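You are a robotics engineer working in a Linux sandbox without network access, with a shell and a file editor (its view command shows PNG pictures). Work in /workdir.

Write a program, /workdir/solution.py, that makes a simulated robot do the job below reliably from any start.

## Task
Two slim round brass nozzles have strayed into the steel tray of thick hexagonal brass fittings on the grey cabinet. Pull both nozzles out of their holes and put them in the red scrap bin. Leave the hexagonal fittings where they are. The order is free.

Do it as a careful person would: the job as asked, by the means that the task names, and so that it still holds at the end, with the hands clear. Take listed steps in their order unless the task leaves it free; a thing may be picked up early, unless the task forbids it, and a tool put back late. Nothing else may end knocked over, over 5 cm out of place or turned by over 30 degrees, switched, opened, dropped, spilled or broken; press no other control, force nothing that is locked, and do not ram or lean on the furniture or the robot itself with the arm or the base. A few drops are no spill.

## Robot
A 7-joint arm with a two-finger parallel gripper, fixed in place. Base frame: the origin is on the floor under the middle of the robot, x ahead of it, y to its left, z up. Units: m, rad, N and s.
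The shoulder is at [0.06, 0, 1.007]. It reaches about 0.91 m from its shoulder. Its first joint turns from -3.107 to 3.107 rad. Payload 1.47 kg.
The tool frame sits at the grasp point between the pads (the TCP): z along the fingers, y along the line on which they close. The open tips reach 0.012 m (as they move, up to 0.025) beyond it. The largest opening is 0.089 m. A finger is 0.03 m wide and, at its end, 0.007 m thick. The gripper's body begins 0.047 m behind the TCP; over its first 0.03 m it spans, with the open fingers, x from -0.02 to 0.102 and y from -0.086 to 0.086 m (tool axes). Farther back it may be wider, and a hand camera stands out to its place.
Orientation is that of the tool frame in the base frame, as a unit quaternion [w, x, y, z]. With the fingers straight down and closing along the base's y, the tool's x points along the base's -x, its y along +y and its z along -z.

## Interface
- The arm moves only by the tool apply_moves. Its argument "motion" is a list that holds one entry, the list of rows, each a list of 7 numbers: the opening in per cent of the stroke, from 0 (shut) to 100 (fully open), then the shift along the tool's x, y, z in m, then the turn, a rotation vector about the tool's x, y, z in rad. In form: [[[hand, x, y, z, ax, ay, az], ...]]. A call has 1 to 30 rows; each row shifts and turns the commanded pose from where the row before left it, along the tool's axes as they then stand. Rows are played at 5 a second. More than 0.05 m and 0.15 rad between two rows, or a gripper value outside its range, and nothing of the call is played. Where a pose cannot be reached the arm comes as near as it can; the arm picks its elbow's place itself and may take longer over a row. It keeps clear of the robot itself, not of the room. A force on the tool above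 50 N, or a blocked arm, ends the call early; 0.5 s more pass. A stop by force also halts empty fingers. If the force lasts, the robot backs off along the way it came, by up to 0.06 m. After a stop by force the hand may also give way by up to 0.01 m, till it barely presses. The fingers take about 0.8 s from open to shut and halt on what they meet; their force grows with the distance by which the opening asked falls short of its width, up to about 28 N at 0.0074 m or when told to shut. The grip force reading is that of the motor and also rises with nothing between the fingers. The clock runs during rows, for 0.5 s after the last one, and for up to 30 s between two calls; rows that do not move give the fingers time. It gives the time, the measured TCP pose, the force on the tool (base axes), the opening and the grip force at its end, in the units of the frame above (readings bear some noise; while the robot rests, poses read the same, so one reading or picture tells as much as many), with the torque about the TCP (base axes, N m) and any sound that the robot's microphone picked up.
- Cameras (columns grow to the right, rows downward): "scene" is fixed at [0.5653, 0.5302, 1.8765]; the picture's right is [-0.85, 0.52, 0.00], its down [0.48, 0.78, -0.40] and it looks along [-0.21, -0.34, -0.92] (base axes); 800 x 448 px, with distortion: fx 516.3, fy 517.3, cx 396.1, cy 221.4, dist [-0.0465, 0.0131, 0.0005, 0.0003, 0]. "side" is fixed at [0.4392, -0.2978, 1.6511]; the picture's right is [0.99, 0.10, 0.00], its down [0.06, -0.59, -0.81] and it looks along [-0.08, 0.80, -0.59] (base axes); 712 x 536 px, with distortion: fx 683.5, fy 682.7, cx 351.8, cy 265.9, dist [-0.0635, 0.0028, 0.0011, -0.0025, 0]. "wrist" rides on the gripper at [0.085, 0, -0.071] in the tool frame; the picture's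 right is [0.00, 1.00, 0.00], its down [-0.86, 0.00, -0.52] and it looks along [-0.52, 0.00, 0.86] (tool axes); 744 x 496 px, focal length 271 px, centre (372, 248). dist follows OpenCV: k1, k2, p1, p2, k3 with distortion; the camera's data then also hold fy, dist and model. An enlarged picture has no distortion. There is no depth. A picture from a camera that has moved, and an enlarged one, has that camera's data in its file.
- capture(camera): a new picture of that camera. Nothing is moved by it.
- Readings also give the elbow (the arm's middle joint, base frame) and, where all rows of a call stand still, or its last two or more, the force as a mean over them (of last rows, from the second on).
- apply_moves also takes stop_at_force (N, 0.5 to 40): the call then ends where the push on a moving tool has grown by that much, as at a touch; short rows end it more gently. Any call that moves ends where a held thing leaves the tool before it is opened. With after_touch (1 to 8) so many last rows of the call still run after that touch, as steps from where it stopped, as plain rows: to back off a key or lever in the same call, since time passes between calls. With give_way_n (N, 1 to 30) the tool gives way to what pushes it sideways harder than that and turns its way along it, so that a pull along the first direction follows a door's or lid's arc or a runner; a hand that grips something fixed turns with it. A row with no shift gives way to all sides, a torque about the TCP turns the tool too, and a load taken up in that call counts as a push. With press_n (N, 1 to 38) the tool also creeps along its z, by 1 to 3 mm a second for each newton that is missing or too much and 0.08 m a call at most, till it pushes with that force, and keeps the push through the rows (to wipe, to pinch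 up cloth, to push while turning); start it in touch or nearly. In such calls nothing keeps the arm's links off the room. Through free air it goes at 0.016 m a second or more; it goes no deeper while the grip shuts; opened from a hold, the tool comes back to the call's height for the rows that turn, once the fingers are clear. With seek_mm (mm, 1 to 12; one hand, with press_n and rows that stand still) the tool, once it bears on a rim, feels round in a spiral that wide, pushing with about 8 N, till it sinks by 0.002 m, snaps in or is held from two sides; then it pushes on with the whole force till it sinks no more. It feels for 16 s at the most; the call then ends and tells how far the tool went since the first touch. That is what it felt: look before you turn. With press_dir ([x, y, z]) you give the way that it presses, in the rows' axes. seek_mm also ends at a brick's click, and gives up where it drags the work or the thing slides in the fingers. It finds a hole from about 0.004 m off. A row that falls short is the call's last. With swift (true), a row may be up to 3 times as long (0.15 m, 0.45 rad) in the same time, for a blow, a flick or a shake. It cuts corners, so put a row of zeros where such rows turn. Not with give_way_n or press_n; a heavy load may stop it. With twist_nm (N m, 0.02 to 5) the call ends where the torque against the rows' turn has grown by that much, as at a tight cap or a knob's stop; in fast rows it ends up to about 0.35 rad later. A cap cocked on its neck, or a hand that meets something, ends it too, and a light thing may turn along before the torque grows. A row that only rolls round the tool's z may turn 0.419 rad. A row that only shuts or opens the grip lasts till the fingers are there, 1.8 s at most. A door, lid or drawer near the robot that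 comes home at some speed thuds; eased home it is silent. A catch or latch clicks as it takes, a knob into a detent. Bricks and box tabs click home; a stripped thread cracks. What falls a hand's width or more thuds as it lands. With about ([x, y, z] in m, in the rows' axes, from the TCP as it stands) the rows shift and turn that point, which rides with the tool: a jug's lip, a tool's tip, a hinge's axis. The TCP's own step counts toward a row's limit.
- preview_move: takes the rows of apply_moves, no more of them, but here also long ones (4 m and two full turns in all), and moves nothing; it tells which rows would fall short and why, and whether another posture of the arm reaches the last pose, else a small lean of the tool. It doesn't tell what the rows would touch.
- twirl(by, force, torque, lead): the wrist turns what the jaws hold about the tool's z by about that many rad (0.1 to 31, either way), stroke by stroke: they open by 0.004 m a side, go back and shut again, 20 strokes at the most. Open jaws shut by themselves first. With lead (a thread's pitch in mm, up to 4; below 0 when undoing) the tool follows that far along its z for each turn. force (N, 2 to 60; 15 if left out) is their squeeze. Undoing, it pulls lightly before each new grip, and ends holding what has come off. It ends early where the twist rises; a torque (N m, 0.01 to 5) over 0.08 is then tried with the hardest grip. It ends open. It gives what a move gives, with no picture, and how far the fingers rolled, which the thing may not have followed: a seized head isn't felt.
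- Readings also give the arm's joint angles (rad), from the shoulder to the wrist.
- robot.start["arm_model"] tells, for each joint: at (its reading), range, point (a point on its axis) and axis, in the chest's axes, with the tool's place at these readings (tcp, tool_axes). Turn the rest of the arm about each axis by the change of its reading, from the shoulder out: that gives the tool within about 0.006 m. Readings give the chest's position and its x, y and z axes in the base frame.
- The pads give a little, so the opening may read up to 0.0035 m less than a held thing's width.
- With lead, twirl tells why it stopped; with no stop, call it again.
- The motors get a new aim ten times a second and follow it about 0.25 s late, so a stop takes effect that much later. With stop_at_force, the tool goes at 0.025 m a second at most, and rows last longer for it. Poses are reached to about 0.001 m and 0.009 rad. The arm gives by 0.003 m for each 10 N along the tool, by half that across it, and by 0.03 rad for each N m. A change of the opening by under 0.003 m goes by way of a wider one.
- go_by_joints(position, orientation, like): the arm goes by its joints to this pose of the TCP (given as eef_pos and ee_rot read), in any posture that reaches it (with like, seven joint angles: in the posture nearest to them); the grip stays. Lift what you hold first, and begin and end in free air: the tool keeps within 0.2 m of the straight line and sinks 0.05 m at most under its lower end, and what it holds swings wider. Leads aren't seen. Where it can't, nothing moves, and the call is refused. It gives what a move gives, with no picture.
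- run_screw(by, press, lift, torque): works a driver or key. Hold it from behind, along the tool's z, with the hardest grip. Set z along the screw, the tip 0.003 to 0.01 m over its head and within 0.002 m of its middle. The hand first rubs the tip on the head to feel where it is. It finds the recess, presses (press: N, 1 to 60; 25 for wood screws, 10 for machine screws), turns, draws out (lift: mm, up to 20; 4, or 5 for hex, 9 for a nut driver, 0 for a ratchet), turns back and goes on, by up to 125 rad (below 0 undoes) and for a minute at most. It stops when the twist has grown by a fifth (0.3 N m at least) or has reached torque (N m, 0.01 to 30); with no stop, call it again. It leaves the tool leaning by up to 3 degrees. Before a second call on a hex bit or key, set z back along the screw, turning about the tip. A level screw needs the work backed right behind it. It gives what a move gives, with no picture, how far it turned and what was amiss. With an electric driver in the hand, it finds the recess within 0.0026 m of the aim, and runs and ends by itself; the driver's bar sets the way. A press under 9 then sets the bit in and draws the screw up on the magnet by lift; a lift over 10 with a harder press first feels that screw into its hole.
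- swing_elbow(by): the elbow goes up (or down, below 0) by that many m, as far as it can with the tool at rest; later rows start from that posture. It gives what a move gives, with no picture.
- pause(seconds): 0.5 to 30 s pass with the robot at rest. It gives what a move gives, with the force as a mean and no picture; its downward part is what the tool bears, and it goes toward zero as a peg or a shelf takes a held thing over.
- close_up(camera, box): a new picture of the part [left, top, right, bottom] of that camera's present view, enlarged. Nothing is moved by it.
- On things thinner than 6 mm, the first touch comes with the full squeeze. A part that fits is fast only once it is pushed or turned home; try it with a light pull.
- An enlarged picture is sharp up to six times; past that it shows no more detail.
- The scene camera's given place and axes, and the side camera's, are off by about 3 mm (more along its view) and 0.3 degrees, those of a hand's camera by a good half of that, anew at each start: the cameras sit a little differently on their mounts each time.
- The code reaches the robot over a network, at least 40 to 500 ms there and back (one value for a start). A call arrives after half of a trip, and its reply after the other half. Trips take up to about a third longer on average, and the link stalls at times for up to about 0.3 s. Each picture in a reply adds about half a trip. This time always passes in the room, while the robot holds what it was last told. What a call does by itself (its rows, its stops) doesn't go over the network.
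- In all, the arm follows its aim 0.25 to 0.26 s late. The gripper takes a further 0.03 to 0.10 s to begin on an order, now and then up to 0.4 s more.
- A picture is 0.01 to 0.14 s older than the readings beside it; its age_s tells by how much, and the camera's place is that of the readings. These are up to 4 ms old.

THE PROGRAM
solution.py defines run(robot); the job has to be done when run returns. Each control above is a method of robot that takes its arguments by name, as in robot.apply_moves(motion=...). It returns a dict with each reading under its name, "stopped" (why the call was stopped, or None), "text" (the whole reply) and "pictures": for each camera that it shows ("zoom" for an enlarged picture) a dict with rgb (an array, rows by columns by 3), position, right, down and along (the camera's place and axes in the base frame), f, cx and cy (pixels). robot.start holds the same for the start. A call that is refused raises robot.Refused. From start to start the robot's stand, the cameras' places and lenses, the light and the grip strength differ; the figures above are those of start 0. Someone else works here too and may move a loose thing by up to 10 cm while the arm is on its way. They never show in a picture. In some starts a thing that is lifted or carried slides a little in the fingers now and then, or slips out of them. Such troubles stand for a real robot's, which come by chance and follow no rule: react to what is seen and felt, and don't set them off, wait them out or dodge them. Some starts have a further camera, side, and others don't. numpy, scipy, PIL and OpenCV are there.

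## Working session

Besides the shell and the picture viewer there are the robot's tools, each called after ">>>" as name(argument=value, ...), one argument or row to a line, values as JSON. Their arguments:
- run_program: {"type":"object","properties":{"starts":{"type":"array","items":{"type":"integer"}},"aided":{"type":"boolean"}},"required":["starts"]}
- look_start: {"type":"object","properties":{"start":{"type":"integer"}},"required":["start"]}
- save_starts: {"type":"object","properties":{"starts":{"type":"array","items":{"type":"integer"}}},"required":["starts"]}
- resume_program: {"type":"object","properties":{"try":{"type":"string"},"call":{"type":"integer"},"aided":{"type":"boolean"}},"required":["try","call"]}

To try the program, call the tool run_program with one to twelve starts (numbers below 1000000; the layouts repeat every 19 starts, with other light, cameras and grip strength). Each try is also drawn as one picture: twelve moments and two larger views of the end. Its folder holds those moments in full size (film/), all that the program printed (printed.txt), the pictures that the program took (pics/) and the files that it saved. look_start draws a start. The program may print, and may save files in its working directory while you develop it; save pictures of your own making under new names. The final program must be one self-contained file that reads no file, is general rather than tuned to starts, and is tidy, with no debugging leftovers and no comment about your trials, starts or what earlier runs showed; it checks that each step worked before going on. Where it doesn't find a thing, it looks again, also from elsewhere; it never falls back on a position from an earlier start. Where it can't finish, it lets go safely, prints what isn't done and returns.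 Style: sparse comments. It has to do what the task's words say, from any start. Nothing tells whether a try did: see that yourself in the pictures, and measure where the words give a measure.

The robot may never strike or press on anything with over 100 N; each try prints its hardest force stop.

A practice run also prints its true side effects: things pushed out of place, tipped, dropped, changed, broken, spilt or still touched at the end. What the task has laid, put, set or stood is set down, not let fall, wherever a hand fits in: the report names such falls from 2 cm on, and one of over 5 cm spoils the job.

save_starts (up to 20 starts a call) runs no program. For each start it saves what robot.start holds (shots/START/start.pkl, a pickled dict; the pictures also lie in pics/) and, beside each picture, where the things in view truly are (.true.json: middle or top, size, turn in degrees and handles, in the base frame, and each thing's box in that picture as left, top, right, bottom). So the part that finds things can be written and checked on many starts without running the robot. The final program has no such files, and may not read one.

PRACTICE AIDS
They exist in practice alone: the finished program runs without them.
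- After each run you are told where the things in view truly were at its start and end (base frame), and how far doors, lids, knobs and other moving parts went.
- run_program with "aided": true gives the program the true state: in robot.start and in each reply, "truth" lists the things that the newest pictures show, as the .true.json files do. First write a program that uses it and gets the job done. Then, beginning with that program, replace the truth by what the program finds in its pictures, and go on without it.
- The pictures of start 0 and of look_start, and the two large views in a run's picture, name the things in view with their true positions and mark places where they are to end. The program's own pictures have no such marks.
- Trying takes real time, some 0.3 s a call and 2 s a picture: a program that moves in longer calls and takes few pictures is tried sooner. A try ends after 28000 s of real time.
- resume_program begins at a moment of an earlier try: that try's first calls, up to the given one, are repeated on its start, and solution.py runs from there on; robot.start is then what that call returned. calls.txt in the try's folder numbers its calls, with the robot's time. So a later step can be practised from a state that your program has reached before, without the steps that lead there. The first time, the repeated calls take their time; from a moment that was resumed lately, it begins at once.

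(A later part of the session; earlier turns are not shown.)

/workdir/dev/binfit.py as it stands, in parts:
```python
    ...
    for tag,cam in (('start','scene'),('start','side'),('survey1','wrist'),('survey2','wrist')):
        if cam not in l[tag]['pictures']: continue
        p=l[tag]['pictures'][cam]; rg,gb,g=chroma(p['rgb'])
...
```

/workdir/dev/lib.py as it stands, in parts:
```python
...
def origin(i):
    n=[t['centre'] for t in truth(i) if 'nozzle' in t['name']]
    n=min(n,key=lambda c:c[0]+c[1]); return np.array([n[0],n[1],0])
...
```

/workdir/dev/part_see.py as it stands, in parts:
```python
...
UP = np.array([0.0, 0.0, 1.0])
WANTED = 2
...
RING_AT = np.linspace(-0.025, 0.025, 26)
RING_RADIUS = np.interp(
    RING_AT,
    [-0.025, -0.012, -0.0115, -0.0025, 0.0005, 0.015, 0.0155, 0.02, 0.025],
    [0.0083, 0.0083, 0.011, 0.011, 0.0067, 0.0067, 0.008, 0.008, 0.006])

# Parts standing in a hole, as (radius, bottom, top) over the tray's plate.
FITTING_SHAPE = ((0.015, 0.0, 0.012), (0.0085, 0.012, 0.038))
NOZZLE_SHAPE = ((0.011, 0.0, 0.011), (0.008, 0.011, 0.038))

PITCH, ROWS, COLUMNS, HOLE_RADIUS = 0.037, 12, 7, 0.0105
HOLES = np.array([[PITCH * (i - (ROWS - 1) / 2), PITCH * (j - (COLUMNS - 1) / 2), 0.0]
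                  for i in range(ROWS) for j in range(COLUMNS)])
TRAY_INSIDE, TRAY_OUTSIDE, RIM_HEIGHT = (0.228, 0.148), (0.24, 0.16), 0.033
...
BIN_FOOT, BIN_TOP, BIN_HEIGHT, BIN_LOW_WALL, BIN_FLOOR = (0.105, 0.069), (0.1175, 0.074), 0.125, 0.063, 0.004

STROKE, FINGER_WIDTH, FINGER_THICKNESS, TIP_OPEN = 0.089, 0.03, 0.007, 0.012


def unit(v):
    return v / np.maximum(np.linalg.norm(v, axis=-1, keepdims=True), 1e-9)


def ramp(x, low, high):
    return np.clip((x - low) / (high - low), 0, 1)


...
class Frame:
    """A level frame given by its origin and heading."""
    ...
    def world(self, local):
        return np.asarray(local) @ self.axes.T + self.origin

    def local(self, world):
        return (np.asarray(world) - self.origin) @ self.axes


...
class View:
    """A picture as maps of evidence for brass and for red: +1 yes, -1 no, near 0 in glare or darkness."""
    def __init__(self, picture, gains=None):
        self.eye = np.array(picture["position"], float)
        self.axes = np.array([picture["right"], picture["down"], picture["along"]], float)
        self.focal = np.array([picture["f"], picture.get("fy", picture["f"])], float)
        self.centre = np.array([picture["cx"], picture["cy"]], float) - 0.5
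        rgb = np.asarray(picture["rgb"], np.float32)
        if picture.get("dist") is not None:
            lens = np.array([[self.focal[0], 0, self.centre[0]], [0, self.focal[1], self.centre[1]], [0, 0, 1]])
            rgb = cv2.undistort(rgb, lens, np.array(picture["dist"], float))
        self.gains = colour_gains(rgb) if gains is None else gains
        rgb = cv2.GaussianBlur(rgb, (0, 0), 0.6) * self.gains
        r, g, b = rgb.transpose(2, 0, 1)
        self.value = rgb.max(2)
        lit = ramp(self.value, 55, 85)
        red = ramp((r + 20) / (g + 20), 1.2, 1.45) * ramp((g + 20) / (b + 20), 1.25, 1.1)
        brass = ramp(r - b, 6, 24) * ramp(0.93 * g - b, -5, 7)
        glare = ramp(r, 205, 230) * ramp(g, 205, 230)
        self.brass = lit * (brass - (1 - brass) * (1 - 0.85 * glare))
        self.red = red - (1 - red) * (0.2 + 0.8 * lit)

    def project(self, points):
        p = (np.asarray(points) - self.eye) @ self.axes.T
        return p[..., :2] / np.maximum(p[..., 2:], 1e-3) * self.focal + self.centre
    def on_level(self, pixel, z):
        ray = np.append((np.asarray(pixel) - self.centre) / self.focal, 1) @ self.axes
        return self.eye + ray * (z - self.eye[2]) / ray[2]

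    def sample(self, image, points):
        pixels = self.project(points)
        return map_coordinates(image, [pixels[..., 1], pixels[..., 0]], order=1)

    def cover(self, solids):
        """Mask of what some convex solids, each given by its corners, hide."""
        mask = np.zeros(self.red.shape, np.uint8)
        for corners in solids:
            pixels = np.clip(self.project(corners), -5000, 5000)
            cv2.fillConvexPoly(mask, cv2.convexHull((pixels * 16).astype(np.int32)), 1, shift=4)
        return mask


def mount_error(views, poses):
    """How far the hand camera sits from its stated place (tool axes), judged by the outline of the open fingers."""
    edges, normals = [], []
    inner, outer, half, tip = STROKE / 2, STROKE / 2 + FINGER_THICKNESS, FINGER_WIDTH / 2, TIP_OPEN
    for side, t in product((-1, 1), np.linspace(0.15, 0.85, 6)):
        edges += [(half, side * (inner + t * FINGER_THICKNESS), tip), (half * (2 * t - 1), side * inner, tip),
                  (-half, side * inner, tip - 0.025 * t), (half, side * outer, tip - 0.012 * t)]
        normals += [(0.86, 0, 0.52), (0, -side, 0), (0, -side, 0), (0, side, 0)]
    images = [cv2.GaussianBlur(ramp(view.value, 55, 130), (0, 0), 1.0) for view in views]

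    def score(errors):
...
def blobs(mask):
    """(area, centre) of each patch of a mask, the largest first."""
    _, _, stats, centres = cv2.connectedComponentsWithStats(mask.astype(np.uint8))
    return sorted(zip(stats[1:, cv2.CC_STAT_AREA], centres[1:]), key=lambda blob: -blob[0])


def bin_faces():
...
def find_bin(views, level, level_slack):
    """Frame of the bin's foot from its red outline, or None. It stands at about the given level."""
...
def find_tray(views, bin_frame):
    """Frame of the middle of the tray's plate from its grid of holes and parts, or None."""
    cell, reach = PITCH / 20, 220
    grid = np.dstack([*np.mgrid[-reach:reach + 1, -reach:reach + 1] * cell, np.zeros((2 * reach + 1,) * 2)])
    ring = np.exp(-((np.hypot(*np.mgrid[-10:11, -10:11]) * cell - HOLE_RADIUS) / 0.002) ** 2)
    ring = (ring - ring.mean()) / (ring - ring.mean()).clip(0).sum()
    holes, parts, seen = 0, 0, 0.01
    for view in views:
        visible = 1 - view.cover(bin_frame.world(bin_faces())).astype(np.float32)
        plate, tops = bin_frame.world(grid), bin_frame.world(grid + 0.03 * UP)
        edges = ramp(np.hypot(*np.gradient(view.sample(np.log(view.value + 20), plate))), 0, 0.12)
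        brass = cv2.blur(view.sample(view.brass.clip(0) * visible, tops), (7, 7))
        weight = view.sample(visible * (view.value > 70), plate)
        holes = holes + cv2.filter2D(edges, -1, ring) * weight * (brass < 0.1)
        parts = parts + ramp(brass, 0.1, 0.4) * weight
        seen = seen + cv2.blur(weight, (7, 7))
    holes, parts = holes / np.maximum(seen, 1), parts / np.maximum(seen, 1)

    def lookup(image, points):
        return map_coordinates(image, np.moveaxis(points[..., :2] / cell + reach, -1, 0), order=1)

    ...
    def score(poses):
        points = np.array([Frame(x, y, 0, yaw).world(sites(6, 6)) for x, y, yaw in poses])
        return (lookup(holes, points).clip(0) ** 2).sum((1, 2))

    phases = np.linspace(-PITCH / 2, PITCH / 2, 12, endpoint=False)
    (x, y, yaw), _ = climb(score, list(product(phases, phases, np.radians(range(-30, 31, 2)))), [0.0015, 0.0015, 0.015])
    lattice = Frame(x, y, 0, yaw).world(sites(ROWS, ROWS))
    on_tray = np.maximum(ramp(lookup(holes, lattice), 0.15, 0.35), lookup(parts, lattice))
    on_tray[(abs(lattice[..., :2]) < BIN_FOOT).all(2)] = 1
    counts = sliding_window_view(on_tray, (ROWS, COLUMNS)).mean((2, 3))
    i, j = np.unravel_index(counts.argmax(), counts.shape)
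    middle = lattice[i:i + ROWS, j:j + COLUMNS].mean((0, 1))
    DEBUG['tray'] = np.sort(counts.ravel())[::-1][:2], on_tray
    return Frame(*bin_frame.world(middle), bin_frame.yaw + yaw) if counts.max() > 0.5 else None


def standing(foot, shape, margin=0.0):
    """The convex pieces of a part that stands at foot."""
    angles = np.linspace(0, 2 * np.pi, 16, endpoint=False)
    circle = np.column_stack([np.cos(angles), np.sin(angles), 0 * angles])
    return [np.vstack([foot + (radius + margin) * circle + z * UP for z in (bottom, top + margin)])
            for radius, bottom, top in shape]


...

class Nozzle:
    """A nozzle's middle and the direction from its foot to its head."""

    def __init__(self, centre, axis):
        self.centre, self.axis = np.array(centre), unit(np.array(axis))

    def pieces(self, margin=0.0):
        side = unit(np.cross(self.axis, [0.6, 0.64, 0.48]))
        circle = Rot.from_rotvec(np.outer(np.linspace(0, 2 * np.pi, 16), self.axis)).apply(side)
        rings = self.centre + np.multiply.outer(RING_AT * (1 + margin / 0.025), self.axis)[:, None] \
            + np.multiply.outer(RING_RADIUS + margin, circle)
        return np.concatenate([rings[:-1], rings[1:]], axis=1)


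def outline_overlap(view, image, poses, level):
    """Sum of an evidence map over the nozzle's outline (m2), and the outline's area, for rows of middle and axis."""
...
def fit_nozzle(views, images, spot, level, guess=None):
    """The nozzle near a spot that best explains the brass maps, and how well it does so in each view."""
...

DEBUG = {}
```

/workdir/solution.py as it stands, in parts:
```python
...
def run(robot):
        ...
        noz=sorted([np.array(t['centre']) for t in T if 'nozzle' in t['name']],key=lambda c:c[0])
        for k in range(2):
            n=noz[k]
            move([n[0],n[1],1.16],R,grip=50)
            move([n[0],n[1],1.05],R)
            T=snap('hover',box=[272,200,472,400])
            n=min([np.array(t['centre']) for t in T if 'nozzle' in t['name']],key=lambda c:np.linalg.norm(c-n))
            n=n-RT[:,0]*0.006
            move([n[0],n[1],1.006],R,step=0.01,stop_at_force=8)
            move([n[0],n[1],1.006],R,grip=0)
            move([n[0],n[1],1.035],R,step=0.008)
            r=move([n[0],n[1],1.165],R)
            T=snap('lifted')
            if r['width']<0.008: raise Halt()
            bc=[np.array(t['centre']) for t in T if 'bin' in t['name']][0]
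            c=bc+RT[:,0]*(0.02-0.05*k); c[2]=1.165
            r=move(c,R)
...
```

```bash
cd /workdir/dev && python - <<'E'
s=open('part_see.py').read()
s=s.replace("\nDEBUG = {}\n","")
import re
s=re.sub(r"\n +DEBUG\[.*","",s)
s=s.replace('''# Parts standing in a hole, as (radius, bottom, top) over the tray's plate.
FITTING_SHAPE = ((0.015, 0.0, 0.012), (0.0085, 0.012, 0.038))
NOZZLE_SHAPE = ((0.011, 0.0, 0.011), (0.008, 0.011, 0.038))
''','''HEAD, COLLAR, FOOT = (0.018, 0.008), (-0.007, 0.011), (-0.019, 0.0083)

# A fitting in its hole, as cylinders (radius, bottom, top) over the tray's plate.
FITTING_SHAPE = ((0.015, 0.0, 0.013), (0.008, 0.013, 0.038))
''')
s=s.replace('''STROKE, FINGER_WIDTH, FINGER_THICKNESS, TIP_OPEN = 0.089, 0.03, 0.007, 0.012
''','''STROKE, FINGER_WIDTH, FINGER_THICKNESS, TIP_OPEN, PAD_LENGTH = 0.089, 0.03, 0.007, 0.012, 0.037
CAMERA, CAMERA_TILT = np.array([0.085, 0.0, -0.071]), np.radians(31)
WRIST_BACK, WRIST_OFFSET, WRIST_REACH = 0.247, 0.076, 0.628
TRAVEL_HEIGHT, LOOK_HEIGHT = 0.2, 0.235
''')
s=s.replace('''        self.red = red - (1 - red) * (0.2 + 0.8 * lit)
''','''        self.red = red - (1 - red) * (0.2 + 0.8 * lit)
        self.gold = ramp(np.minimum(r - b, 1.5 * (g - b)) / (self.value + 20), 0.08, 0.35)
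        self.hand = np.zeros(r.shape, np.uint8)
''')
s=s.replace('''        return mask


def mount_error''','''        return mask

    def unhidden(self, solids, spot, bin_frame):
        """Mask of where neither the hand, the solids nor a bin wall in front of the spot is in the way."""
        walls = []
        for face in bin_frame.world(bin_faces()[1:]):
            normal = np.cross(face[1] - face[0], face[2] - face[0])
            if spot is None or (self.eye - face[0]) @ normal * ((spot - face[0]) @ normal) < 0:
                walls.append(face)
        return 1 - (self.hand | self.cover(solids) | cv2.dilate(self.cover(walls), np.ones((3, 3))))


def mount_error''')
s=s.replace('''        visible = 1 - view.cover(bin_frame.world(bin_faces())).astype(np.float32)
''','''        visible = 1 - (view.hand | view.cover(bin_frame.world(bin_faces()))).astype(np.float32)
''')
s=s.replace("weight = view.sample(visible * (view.value > 70), plate)","weight = view.sample(visible, plate)")
s=s.replace('''    on_tray[(abs''','''    on_tray[lookup(seen, lattice) < 0.5] = 0.3
    on_tray[(abs''')
a=s.index('def standing'); b=s.index('class Nozzle')
s=s[:a]+'''def fitting_solids(feet, margin):
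    angles = np.linspace(0, 2 * np.pi, 16, endpoint=False)
    circle = np.column_stack([np.cos(angles), np.sin(angles), 0 * angles])
    return [np.vstack([foot + (radius + margin) * circle + z * UP for z in (bottom, top + margin)])
            for foot in feet for radius, bottom, top in FITTING_SHAPE]


def holes_without_fitting(views, tray, bin_frame):
    """Holes that are seen to be empty or to hold a part that ends within a hexagon's width."""
    feet = tray.world(HOLES)
    empty = (abs(bin_frame.local(feet)[:, :2]) < BIN_FOOT).all(1)
    slim, looks = 0, 1e-3
    for view in views:
        visible = 1 - (view.hand | view.cover(bin_frame.world(bin_faces()))).astype(np.float32)
        facing = np.arctan2(*(view.eye - feet)[:, 1::-1].T)[:, None] + np.linspace(-1.5, 1.5, 19)
        inner, outer = (feet[:, None] + np.dstack([r * np.cos(facing), r * np.sin(facing), 0 * facing + z])
                        for r, z in ((0.0095, 0.011), (0.013, 0.0)))
        seen = np.minimum(view.sample(visible, inner), view.sample(visible, outer)).min(1) > 0.99
        empty |= seen & (view.sample(view.gold, inner).mean(1) < 0.03) & (view.sample(view.brass, inner).mean(1) < -0.5)
        slim = slim + seen * (view.sample(view.gold, inner) - view.sample(view.gold, outer)).mean(1)
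        looks = looks + seen
    return empty | (slim / looks > 0.7)


'''+s[b:]
s=s.replace("    def pieces(self, margin=0.0):","    def solids(self, margin):")
s+='''

def in_bin(point, bin_frame):
    return bool((abs(bin_frame.local(point)[:2]) < BIN_FOOT).all())


def judge_nozzle(views, spot, others, tray, bin_frame, guess=None):
    """Fit a nozzle near a spot, leaving aside what the other solids hide. None if the fit is poor."""
    level = tray.origin[2] + BIN_FLOOR * in_bin(spot, bin_frame)
    masks = [view.unhidden(others, spot, bin_frame).astype(np.float32) for view in views]
    usable = [(view, mask) for view, mask in zip(views, masks) if view.sample(cv2.blur(mask, (21, 21)), [spot])[0] > 0.1]
    if len(usable) < 2:
        return None
    views, masks = zip(*usable)
    nozzle, overlaps = fit_nozzle(views, [view.brass * mask for view, mask in zip(views, masks)], spot, level, guess)
    pose = np.r_[nozzle.centre, nozzle.axis][None]
    shown = [np.divide(*outline_overlap(view, mask, pose, level))[0] for view, mask in zip(views, masks)]
    nozzle.fit = sum(overlaps) / (sum(shown) + 0.2)
    return nozzle if nozzle.fit > 0.4 and max(shown) > 0.4 else None


def find_nozzles(views, tray, bin_frame, fittings):
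    """Nozzles in any attitude: the brass on and round the tray that the fittings do not account for."""
    region = [tray.world([[sx * (TRAY_OUTSIDE[0] + 0.03), sy * (TRAY_OUTSIDE[1] + 0.03), z]
                          for sx, sy, z in product((-1, 1), (-1, 1), (0, 0.04))])]
    solids = fitting_solids(fittings, 0.002)
    left = [(view.brass > 0.5) * view.cover(region) * (1 - view.cover(solids)) for view in views]
    left = [cv2.morphologyEx(mask, cv2.MORPH_OPEN, np.ones((3, 3))) for mask in left]
    nozzles = []
    for _ in range(WANTED + 4):
        patches = [(area * ((view.eye[2] - tray.origin[2]) / view.focal[0]) ** 2, k, centre)
                   for k, view in enumerate(views) for area, centre in blobs(left[k])[:1]]
        area, k, centre = max(patches, key=lambda patch: patch[0], default=(0, 0, 0))
        if area < 1.2e-4:
            break
        spot = views[k].on_level(centre, tray.origin[2] + 0.015)
        others = solids + [solid for nozzle in nozzles for solid in nozzle.solids(0.001)]
        nozzle = judge_nozzle(views, spot, others, tray, bin_frame)
        if nozzle:
            nozzles.append(nozzle)
        for view, mask in zip(views, left):
            mask *= 1 - view.cover(nozzle.solids(0.003) if nozzle else fitting_solids([spot - 0.015 * UP], 0.01))
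    return sorted(nozzles, key=lambda nozzle: -nozzle.fit)[:WANTED]
'''
open('part_see.py','w').write(s)
E
cat > part_act.py <<'E'


def tip_depth(opening):
    """How far the fingertips reach beyond the TCP; they swing on 55 mm links."""
    return TIP_OPEN - 0.042 + np.sqrt(0.055 ** 2 - (opening / 2 - 0.009) ** 2)


def hand_boxes(opening):
    """The hand as boxes (x0, x1, y0, y1, z0, z1) in tool axes: the two fingers' six pieces come first."""
    w, tip, x = opening / 2, tip_depth(opening), FINGER_WIDTH / 2
    jaw = [(-x, x, w, w + FINGER_THICKNESS, tip - 0.016, tip), (-x, x, w, w + 0.011, tip - 0.038, tip - 0.016),
           (-x, x, w, w + 0.02, tip - 0.052, tip - 0.038), (-x, x, 0.01, w + 0.036, tip - 0.07, tip - 0.052),
           (-x, x, 0.03, w + 0.045, -0.09, tip - 0.07)]
    jaws = [box for x0, x1, y0, y1, z0, z1 in jaw for box in ((x0, x1, y0, y1, z0, z1), (x0, x1, -y1, -y0, z0, z1))]
    return jaws + [(-0.022, 0.022, -0.052, 0.052, -0.077, -0.047), (-0.038, 0.038, -0.052, 0.052, -0.15, -0.077),
                   (-0.055, -0.03, -0.02, 0.02, -0.115, -0.075), (0.06, 0.102, -0.02, 0.02, -0.105, -0.052),
                   (0.03, 0.102, -0.02, 0.02, -0.15, -0.105)]


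def box_surface(box, spacing):
    ticks = [np.linspace(low, high, int(np.ceil((high - low) / spacing)) + 1) for low, high in np.reshape(box, (3, 2))]
    points = np.array(list(product(*ticks)))
    return points[(np.repeat(points, 2, axis=1) == box).any(1)]


def hand_points(opening):
    return np.vstack([box_surface(box, 0.006 if k < 4 else 0.012) for k, box in enumerate(hand_boxes(opening))])


def facing(yaw, tilt):
    """The tool pointing down with its x along a heading, and its fingers swung forward by tilt."""
    return Rot.from_euler("z", yaw) * Rot.from_euler("y", -tilt) * Rot.from_euler("x", np.pi)


class Workspace:
    """What the hand has to keep clear of, and where the arm can go."""

    def __init__(self, tray, bin_frame, fittings, nozzles, shoulder):
        self.tray, self.shoulder, self.boxes = tray, shoulder, []
        for a, b, c, d in bin_frame.world(bin_faces()[1:]):
            along, upward = unit(b - a), unit(c + d - a - b)
            self.boxes.append(((a + b + c + d) / 4, np.column_stack([along, upward, np.cross(along, upward)]),
                               [np.linalg.norm(c - d) / 2, np.linalg.norm(c + d - a - b) / 4, 0.002]))
        length, width = BIN_TOP
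        self.add_box(bin_frame, (length - 0.016, -width, BIN_HEIGHT - 0.025), (length, width, BIN_HEIGHT))
        (x0, y0), (x1, y1) = TRAY_INSIDE, TRAY_OUTSIDE
        for s in (-1, 1):
            self.add_box(bin_frame, (-length, s * (width - 0.011), BIN_LOW_WALL), (0.006 - length, s * width, BIN_HEIGHT))
            self.add_box(tray, (-x1, s * y0, 0), (x1, s * y1, RIM_HEIGHT))
            self.add_box(tray, (s * x0, -y1, 0), (s * x1, y1, RIM_HEIGHT))
        self.fittings = fittings
        self.rings = np.array([[*(n.centre + s * n.axis), r] for n in nozzles
                               for s, r in zip(RING_AT[2:-1:3], RING_RADIUS[2:-1:3] + 0.001)]).reshape(-1, 4)

    def add_box(self, frame, corner, opposite):
        self.boxes.append((frame.world(np.add(corner, opposite) / 2), frame.axes, abs(np.subtract(corner, opposite)) / 2))

    def gap(self, points):
        """Distance of each point from the things on the tray, up to 2 cm."""
        gaps = np.full(points.shape[:-1], 0.02)
        for centre, axes, half in self.boxes:
            outside = abs((points - centre) @ axes) - half
            gaps = np.minimum(gaps, np.linalg.norm(outside.clip(0), axis=-1) + outside.max(-1).clip(None, 0))
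        if len(self.fittings):
            radial = cKDTree(self.fittings[:, :2]).query(points[..., :2])[0]
            for radius, _, top in FITTING_SHAPE:
                gaps = np.minimum(gaps, np.maximum(radial - radius, points[..., 2] - self.tray.origin[2] - top))
        for *centre, radius in self.rings:
            gaps = np.minimum(gaps, np.linalg.norm(points - centre, axis=-1) - radius)
        return gaps

    def reachable(self, position, rotation):
        """Whether the wrist is within reach, and it and the hand stay in the lane that leads to the tray."""
        x, _, z = rotation.as_matrix().T
        wrist = position - WRIST_BACK * z
        offset = wrist - self.shoulder
        axial = offset @ z
        if np.hypot(axial, np.linalg.norm(offset - axial * z) - WRIST_OFFSET) > WRIST_REACH:
            return False
        parts = self.tray.local([wrist, wrist - WRIST_OFFSET * unit(offset - axial * z), position + 0.07 * x - 0.08 * z])
        beside = abs(parts[:, 1]) - TRAY_OUTSIDE[1] > 0.3 * (parts[:, 0] + TRAY_OUTSIDE[0] + 0.05).clip(0) - 0.005
        return not beside[:2].any() and not (beside[2] and parts[2, 0] < -TRAY_OUTSIDE[0] - 0.03)

    def path_gap(self, path, rotation, points, enough):
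        """Least gap of tool-fixed points along a path; the search ends once it is below enough."""
        least, points = 0.02, rotation.apply(points)
        for start, end in zip(path, path[1:]):
            for position in np.linspace(start, end, int(np.linalg.norm(end - start) / 0.012) + 2)[:-1]:
                low = points[points[:, 2] + position[2] < self.tray.origin[2] + BIN_HEIGHT + 0.01] + position
                least = min(least, self.gap(low).min(initial=1))
                if least < enough:
                    return least
        return least


@dataclass
class Grasp:
    merit: float
    position: np.ndarray
    rotation: Rot
    opening: float
    width: float
    path: list = None


def grasp_attitudes(nozzle, heading):
    """Tool attitudes that close across the nozzle or along it, with how far each strays from the usual one."""
    usual = facing(heading, CAMERA_TILT).as_matrix()
    for tilt, azimuth in [(0, 0), *product(np.radians([11, 21, 31, 42]), np.radians(range(0, 360, 30)))]:
        z = facing(heading + azimuth, tilt).apply(UP)
        square = unit(np.cross(z, nozzle.axis + 1e-6 * usual[:, 0]))
        for y in Rot.from_rotvec(np.outer(np.radians(range(0, 360, 15)), z)).apply(square):
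            x, skew = np.cross(y, z), abs(y @ nozzle.axis)
            if (skew < 0.27 or skew > 0.985) and x @ usual[:, 0] > -0.45:
                yield np.column_stack([x, y, z]), np.arccos(np.clip(x @ usual[:, 0], -1, 1)), np.linalg.norm(z - usual[:, 2])


def grasp_options(nozzle, space, floor):
    """Grasps that seat the nozzle well on the pads and leave the fingers room, the best first."""
    options = []
    upright = abs(nozzle.axis[2]) > 0.7
    for axes, turn, lean in grasp_attitudes(nozzle, space.tray.yaw):
        rotation, axis = Rot.from_matrix(axes), nozzle.axis @ axes
        if not space.reachable(nozzle.centre, rotation):
            continue
        endwise = abs(axis[1]) > 0.9
        skew = np.sqrt(1 - axis[1] ** 2) if endwise else abs(axis[1])
        seats = [(0.0, 0.025)] if endwise else [HEAD, COLLAR, FOOT]
        for (seat, half), slack in product(seats, (0.012, 0.007, 0.004)):
            opening, tip = 2 * (half + slack), tip_depth(2 * half)
            spots = np.array([(x, 0, tip - depth) for x in np.linspace(-0.01, 0.01, 5)
                              for depth in (0.003, 0.005, 0.007, 0.011, 0.016)])
            rings = spots[:, None] + np.outer(RING_AT - seat, axis)
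            inside = np.minimum(FINGER_WIDTH / 2 - abs(rings[..., 0]), np.minimum(tip - rings[..., 2], rings[..., 2] + PAD_LENGTH - tip))
            margin = np.minimum(FINGER_WIDTH / 2 - abs(spots[:, 0]), tip - spots[:, 2])
            room = np.full(len(spots), slack - 0.015 * skew)
            if not endwise:
                margin[((inside > -0.002) & (RING_RADIUS > half + 0.001)).any(1)] = 0
            positions = nozzle.centre + seat * nozzle.axis - spots @ axes.T
            corners = np.array(list(product((-FINGER_WIDTH / 2, FINGER_WIDTH / 2), (-1, 1), [tip])))
            corners[:, 1] *= opening / 2 + FINGER_THICKNESS
            height = positions[:, 2] + (corners @ axes[2]).min() - floor
            merit = (ramp(margin, 0, 0.007) + 0.25 * ramp(margin, 0.007, 0.015) + 0.3 * ramp(height, 0.001, 0.003)
                     - 1.2 * skew - 0.1 * turn - 0.15 * lean - 0.5 * abs(axes[2, 1]) - 1.0 * endwise
                     - (0 if upright else 14 * abs(seat + 0.005)))
            for k in np.flatnonzero((margin > 0.002) & (height > 0.001)):
                options.append((merit[k], room[k], positions[k], rotation, opening, 2 * half))
    return sorted(options, key=lambda option: -option[0] - room_merit(option[1]))


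def room_merit(gap):
    return 1.2 * ramp(gap, 0.0, 0.004) + 0.4 * ramp(gap, 0.004, 0.009)


def plan_grasps(nozzle, space, floor):
    """Grasps with a clear, reachable way in and out, the best first."""
    out = nozzle.axis * np.sign(nozzle.axis[2]) if nozzle.centre[2] - 0.025 * abs(nozzle.axis[2]) < floor - 0.002 else UP
    top = space.tray.origin[2] + TRAVEL_HEIGHT
    backward = unit(UP + 0.6 * unit((space.shoulder - nozzle.centre) * [1, 1, 0]))
    shapes, grasps = {}, []
    for merit, room, position, rotation, opening, width in grasp_options(nozzle, space, floor):
        if len(grasps) >= 6 and merit + room_merit(room) <= grasps[5].merit:
            break
        if opening not in shapes:
            shapes[opening] = hand_points(opening)
        points = shapes[opening]
        least = space.gap(position + rotation.apply(points[points[:, 2] > 0.005])).min()
        if least < 0.001 or len(grasps) >= 6 and merit + room_merit(min(least, room)) <= grasps[5].merit:
            continue
        lifted, ways = position + 0.025 * out, []
        for way in (UP, backward, -rotation.apply(UP)):
            path = [position, lifted, lifted + way * (top - lifted[2]) / way[2]]
            if all(space.reachable(point, rotation) for point in path):
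                ways.append((min(room, space.path_gap(path, rotation, points, 0.001)), path))
                if ways[-1][0] >= min(least, room, 0.009):
                    break
        gap, path = max(ways, key=lambda way: way[0], default=(0, None))
        if gap >= 0.001:
            grasps.append(Grasp(merit + room_merit(gap), position, rotation, opening, width, path))
            grasps.sort(key=lambda grasp: -grasp.merit)
    return grasps


def plan_set_down(held, opening, space, spots, rotations, floor):
    """The roomiest of some places and attitudes for setting the held nozzle (tool axes) down, or None."""
    load = np.vstack(held.solids(0.001)[::2])
    points = np.vstack([hand_points(opening), load])
    best, top = None, space.tray.origin[2] + TRAVEL_HEIGHT
    for rotation, spot in product(rotations, spots):
        position = spot - rotation.apply(held.centre)
        position[2] = floor - rotation.apply(points)[:, 2].min()
        path = [position, np.r_[position[:2], top]]
        if all(space.reachable(point, rotation) for point in path):
            gap = min(space.path_gap(path, rotation, points, 0.002), 0.008)
            if gap > (best[0] + 0.001 if best else 0.002):
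                best = gap, position, rotation
    return best and best[1:]


class Setback(Exception):
    """A step went wrong in a way that a fresh look and another attempt may mend."""


class Arm:
    def __init__(self, robot):
        self.robot, self.state, self.opening = robot, robot.start, STROKE
        self.gains, self.mount = None, np.zeros(3)

    @property
    def position(self):
        return np.array(self.state["eef_pos"])

    @property
    def rotation(self):
        return Rot.from_quat(np.roll(self.state["ee_rot"], -1))

    def rows(self, start, rotation, goal, goal_rotation, step):
        turn = (rotation.inv() * goal_rotation).as_rotvec()
        count = int(max(1, np.ceil(np.linalg.norm(goal - start) / step), np.ceil(np.linalg.norm(turn) / 0.13)))
        return [[100 * self.opening / STROKE, *(rotation * Rot.from_rotvec(turn * k / count)).inv().apply(
            (goal - start) / count).tolist(), *(turn / count).tolist()] for k in range(count)]

    def move(self, goal, rotation=None, step=0.03, tolerance=0.004, touch=None):
        """Go straight to a pose. With touch (N), end at a contact; returns whether there was one."""
        rotation = self.rotation if rotation is None else rotation
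        for _ in range(5):
            rows = self.rows(self.position, self.rotation, goal, rotation, step)
            self.state = self.robot.apply_moves(motion=[rows[:30]], **({"stop_at_force": touch} if touch else {}))
            if self.state["stopped"] and "left the tool" not in self.state["stopped"]:
                if touch:
                    return True
                raise Setback("the arm was stopped: " + self.state["stopped"])
            if np.linalg.norm(goal - self.position) < tolerance and (self.rotation.inv() * rotation).magnitude() < 0.03:
                return False
        if np.linalg.norm(goal - self.position) > 0.01:
            raise Setback("the arm fell short of its goal")
        return False

    def can_follow(self, path, rotation):
        rows, position, attitude = [], self.position, self.rotation
        for point in path:
            rows.append([100 * self.opening / STROKE, *attitude.inv().apply(point - position).tolist(),
                         *(attitude.inv() * rotation).as_rotvec().tolist()])
            position, attitude = point, rotation
        return "fall short" not in self.robot.preview_move(motion=[rows])["text"]

    def grip(self, opening):
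        self.opening = opening
        self.state = self.robot.apply_moves(motion=[[[100 * opening / STROKE, 0, 0, 0, 0, 0, 0]] * 2])

    def holding(self):
        return self.opening == 0 and self.state["width"] > 0.008

    def view(self, spot=None):
        """A picture from the hand, enlarged round a spot if one is given."""
        if spot is None:
            picture = self.robot.capture(camera="wrist")["pictures"]["wrist"]
        else:
            x, y, z = self.rotation.inv().apply(spot - self.position) - CAMERA
            depth = z * np.cos(CAMERA_TILT) - x * np.sin(CAMERA_TILT)
            down = -x * np.cos(CAMERA_TILT) - z * np.sin(CAMERA_TILT)
            lens = self.robot.start["pictures"]["wrist"]
            size = np.array(lens["rgb"].shape[1::-1])
            half = size * min(0.5, 0.07 / depth * lens["f"] / size[1])
            middle = np.clip(np.array([y, down]) / depth * lens["f"] + size / 2, half, size - half)
            box = np.r_[middle - half, middle + half].round().astype(int).tolist()
            picture = self.robot.close_up(camera="wrist", box=box)["pictures"]["zoom"]
        view = View(picture, self.gains)
        self.gains, view.tool = view.gains, (self.position, self.rotation)
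        view.eye += self.rotation.apply(self.mount)
        fingers = [self.position + self.rotation.apply(list(product(*np.reshape(box, (3, 2)))))
                   for box in hand_boxes(self.state["width"])[:6]]
        view.hand = cv2.dilate(view.cover(fingers), np.ones((5, 5)))
        return view

    def calibrate(self, views):
        """Correct the hand camera's place from pictures taken with the fingers wide open."""
        error = mount_error(views)
        self.mount += error
        for view in views:
            view.eye += view.tool[1].apply(error)


class Job:
    def __init__(self, robot):
        self.robot, self.arm = robot, Arm(robot)
        self.shoulder = np.array(robot.start["chest position"]) + [0.06, 0, 0]
        self.bin = self.tray = self.gate = None
        self.occupied = np.ones(len(HOLES), bool)
        self.views, self.nozzles, self.failed, self.way_out = [], [], [], []

    @property
    def fittings(self):
        return self.tray.world(HOLES[self.occupied])

    @property
    def usual(self):
        return facing((self.tray or self.bin).yaw, CAMERA_TILT)

    def workspace(self, without):
        others = [nozzle for nozzle in self.nozzles if nozzle is not without]
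        return Workspace(self.tray, self.bin, self.fittings, others, self.shoulder)

    def spot_bin(self):
        """Find the bin with the fixed cameras, before the arm moves."""
        pictures = self.robot.start["pictures"]
        for _ in range(3):
            fixed = [name for name in ("scene", "side") if name in pictures]
            for names in [fixed] + [[name] for name in pictures]:
                self.bin = find_bin([View(pictures[name]) for name in names], self.shoulder[2], 0.02)
                if self.bin:
                    if self.bin.local(self.shoulder)[0] > 0:
                        self.bin = Frame(*self.bin.origin, self.bin.yaw + np.pi)
                    return
            pictures = {name: self.robot.capture(camera=name)["pictures"][name] for name in pictures}
        raise Setback("the red bin is not to be seen")

    def enter(self):
        """Get in line with the bin without advancing, since the cell's wall stands beside the way in."""
        x, y, z = self.bin.local(self.arm.position)
        if abs(y) > 0.19 and x < -0.25:
            self.arm.move(self.bin.world([min(x, -0.37), y, z]))
            self.arm.move(self.bin.world([-0.37, np.sign(y) * 0.19, z]))
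        self.arm.move(self.bin.world([max(x, -0.31), 0, z]))
        self.arm.move(self.arm.position, facing(self.bin.yaw, 0))
        self.gate = self.bin.world([-0.31, 0, z]), self.arm.rotation

    def look_from(self, spot, height=LOOK_HEIGHT, zoom=None):
        """A picture with the camera over a spot, or as far toward it as the arm reaches with ease."""
        rotation = self.usual
        position = spot - rotation.apply(CAMERA)
        position[2] = self.bin.origin[2] + height
        while wrist_stretch(position, rotation, self.shoulder) > WRIST_REACH and np.linalg.norm(position - self.shoulder) > 0.4:
            position -= 0.01 * unit((position - self.shoulder) * [1, 1, 0])
        self.arm.move(position, rotation)
        return self.arm.view(zoom)

    def measure(self, views):
        self.arm.calibrate(views)
        self.bin = find_bin(views, self.bin.origin[2], 0.006) or self.bin
        tray = find_tray(views, self.bin)
        self.tray = tray or self.tray
        return tray

    def survey(self, shift):
        """Look from over the bin and from beside it, and find the bin, the tray, the fittings and the nozzles."""
        self.arm.grip(STROKE)
        views = [self.look_from(self.bin.world(np.add([0.02, 0, 0], shift)))]
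        if not self.tray and not self.measure(views):
            raise Setback("the tray is not to be seen")
        side = 0.135 * np.sign(self.bin.local(self.tray.origin)[1])
        views += [self.look_from(self.bin.world(np.add([x, side, 0], shift))) for x in (0.07, -0.05)]
        self.measure(views)
        self.occupied &= ~holes_without_fitting(views, self.tray, self.bin)
        self.views, self.nozzles = views, find_nozzles(views, self.tray, self.bin, self.fittings)

    def inspect(self, nozzle):
        """Sharpen a nozzle's pose with enlarged pictures from nearby."""
        views = list(self.views)
        upright = nozzle.axis[2] > 0.96
        for offset in [(0.03, 0, 0)] if upright else [(-0.04, 0, 0), (0.06, 0, 0)]:
            spot = self.tray.local(nozzle.centre) + offset
            spot[1] = np.clip(spot[1], 0.03 - TRAY_INSIDE[1], TRAY_INSIDE[1] - 0.03)
            views.append(self.look_from(self.tray.world(spot), TRAVEL_HEIGHT, nozzle.centre))
        others = fitting_solids(self.fittings, 0.001)
        others += [solid for other in self.nozzles if other is not nozzle for solid in other.solids(0.001)]
        better = judge_nozzle(views, nozzle.centre, others, self.tray, self.bin)
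        if not better:
            raise Setback("the nozzle is not where it was seen")
        nozzle.centre, nozzle.axis = better.centre, better.axis
        if abs(nozzle.axis[2]) > 0.98:
            nozzle.axis = UP * np.sign(nozzle.axis[2])

    def choose_grasp(self, nozzle):
        floor = self.tray.origin[2] + BIN_FLOOR * in_bin(nozzle.centre, self.bin)
        for grasp in plan_grasps(nozzle, self.workspace(nozzle), floor, self.failed):
            if self.arm.can_follow(grasp.path[::-1], grasp.rotation):
                return grasp
            self.failed.append(grasp)
        raise Setback("there is no clear way to grip the nozzle")

    def pick(self, nozzle):
        """Grip a nozzle and lift it to the travel height. Returns the grasp."""
        arm = self.arm
        self.inspect(nozzle)
        grasp = self.choose_grasp(nozzle)
        seat, lifted, top = grasp.path
        hover = lifted + 0.035 * unit(top - lifted)
        arm.opening = grasp.opening
        arm.move(top, grasp.rotation)
        self.way_out = [top]
        arm.move(hover, grasp.rotation, tolerance=0.002)
        self.confirm(nozzle)
        self.failed.append(grasp)
        blocked = arm.move(lifted, grasp.rotation, step=0.005, tolerance=0.0015, touch=5)
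        if not blocked:
            self.way_out = [lifted, top]
            blocked = arm.move(seat, grasp.rotation, step=0.003, tolerance=0.0012, touch=4)
        if blocked:
            if np.linalg.norm(arm.position - seat) > 0.004:
                raise Setback("the fingers met something on the way to the nozzle")
            arm.move(arm.position + 0.0015 * UP, grasp.rotation)
        arm.grip(0)
        if not 0.009 < arm.state["width"] < grasp.width + 0.008:
            arm.grip(grasp.opening)
            raise Setback("the fingers did not close on the nozzle")
        grasp.held = Nozzle(arm.rotation.inv().apply(nozzle.centre - arm.position), arm.rotation.inv().apply(nozzle.axis))
        if arm.move(lifted, grasp.rotation, step=0.006, touch=25):
            arm.grip(grasp.opening)
            raise Setback("the nozzle is caught")
        self.failed.pop()
        self.way_out = [top]
        return grasp

    def confirm(self, nozzle):
        """Check from close by that the nozzle is still where the grasp expects it."""
        view = self.arm.view(nozzle.centre)
        mask = view.unhidden([], nozzle.centre, self.bin).astype(np.float32)
        pose, level = np.r_[nozzle.centre, nozzle.axis][None], self.tray.origin[2]
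        brass, area = outline_overlap(view, view.brass * mask, pose, level)
        shown, _ = outline_overlap(view, mask, pose, level)
        if shown > 0.3 * area and brass < 0.25 * shown:
            raise Setback("the nozzle has moved")

    def check_hold(self):
        if not self.arm.holding():
            raise Setback("the nozzle slipped out of the fingers")

    def put_in_bin(self, nozzle, grasp):
        arm = self.arm
        arm.move(grasp.path[-1], grasp.rotation)
        self.way_out = []
        self.check_hold()
        view = self.look_from(self.bin.world([0.04, 0, 0]), TRAVEL_HEIGHT)
        self.check_hold()
        before, self.bin = self.bin, find_bin([view], self.bin.origin[2], 0.0) or self.bin
        inside = [other for other in self.nozzles if in_bin(other.centre, before)]
        for other in inside:
            other.centre = self.bin.world(before.local(other.centre))
        spots = self.bin.world([[x, 0, 0] for x in (0.03, 0.045, 0.015, -0.015, -0.03, 0.0, 0.06, -0.045)])
        rotations = [facing(self.bin.yaw, CAMERA_TILT * share) for share in (1, 0.7, 0.4)]
        self.set_down(nozzle, grasp, spots, rotations, self.bin.origin[2] + BIN_FLOOR)

    def shift_clear(self, nozzle, grasp):
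        """Lay a nozzle that is held by its ends where it can be gripped across, as the bin is too narrow for that hold."""
        free = self.tray.world(HOLES)
        space = self.workspace(nozzle)
        around = np.array([[x, y, 0.02] for x, y in product(np.linspace(-0.03, 0.03, 5), repeat=2)])
        room = space.gap(free[:, None] + around).mean(1) - 0.01 * np.linalg.norm(free - nozzle.centre, axis=1)
        spots = [spot for spot in free[np.argsort(-room)] if not in_bin(spot, self.bin)][:6]
        self.arm.move(grasp.path[-1], grasp.rotation)
        self.way_out = []
        self.check_hold()
        self.set_down(nozzle, grasp, spots, [grasp.rotation, self.usual], self.tray.origin[2])

    def set_down(self, nozzle, grasp, spots, rotations, floor):
        """Lower the held nozzle till it touches, let go and rise."""
        arm, opening = self.arm, grasp.width + 0.012
        plan = plan_set_down(grasp.held, opening, self.workspace(nozzle), spots, rotations, floor)
        if not plan:
            raise Setback("there is no clear place to set the nozzle down")
        position, rotation = plan
        top = np.r_[position[:2], self.tray.origin[2] + TRAVEL_HEIGHT]
        arm.move(top, rotation, tolerance=0.002)
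        self.check_hold()
        self.way_out = [top]
        arm.move(position + 0.055 * UP, rotation, tolerance=0.002)
        self.check_hold()
        touched = (arm.move(position + 0.015 * UP, rotation, step=0.005, touch=3)
                   or arm.move(position - 0.012 * UP, rotation, step=0.002, touch=3))
        if touched and arm.holding() and arm.position[2] > position[2] + 0.025:
            raise Setback("something is in the way of setting the nozzle down")
        arm.grip(opening)
        self.withdraw()

    def withdraw(self):
        while self.way_out:
            self.arm.move(self.way_out.pop(0))

    def tidy_up(self):
        """One round: look, and take a nozzle to the bin. Returns whether all are there."""

    def done(self):
        return sum(in_bin(nozzle.centre, self.bin) for nozzle in self.nozzles)
E
echo
```

```text
(no output)
```

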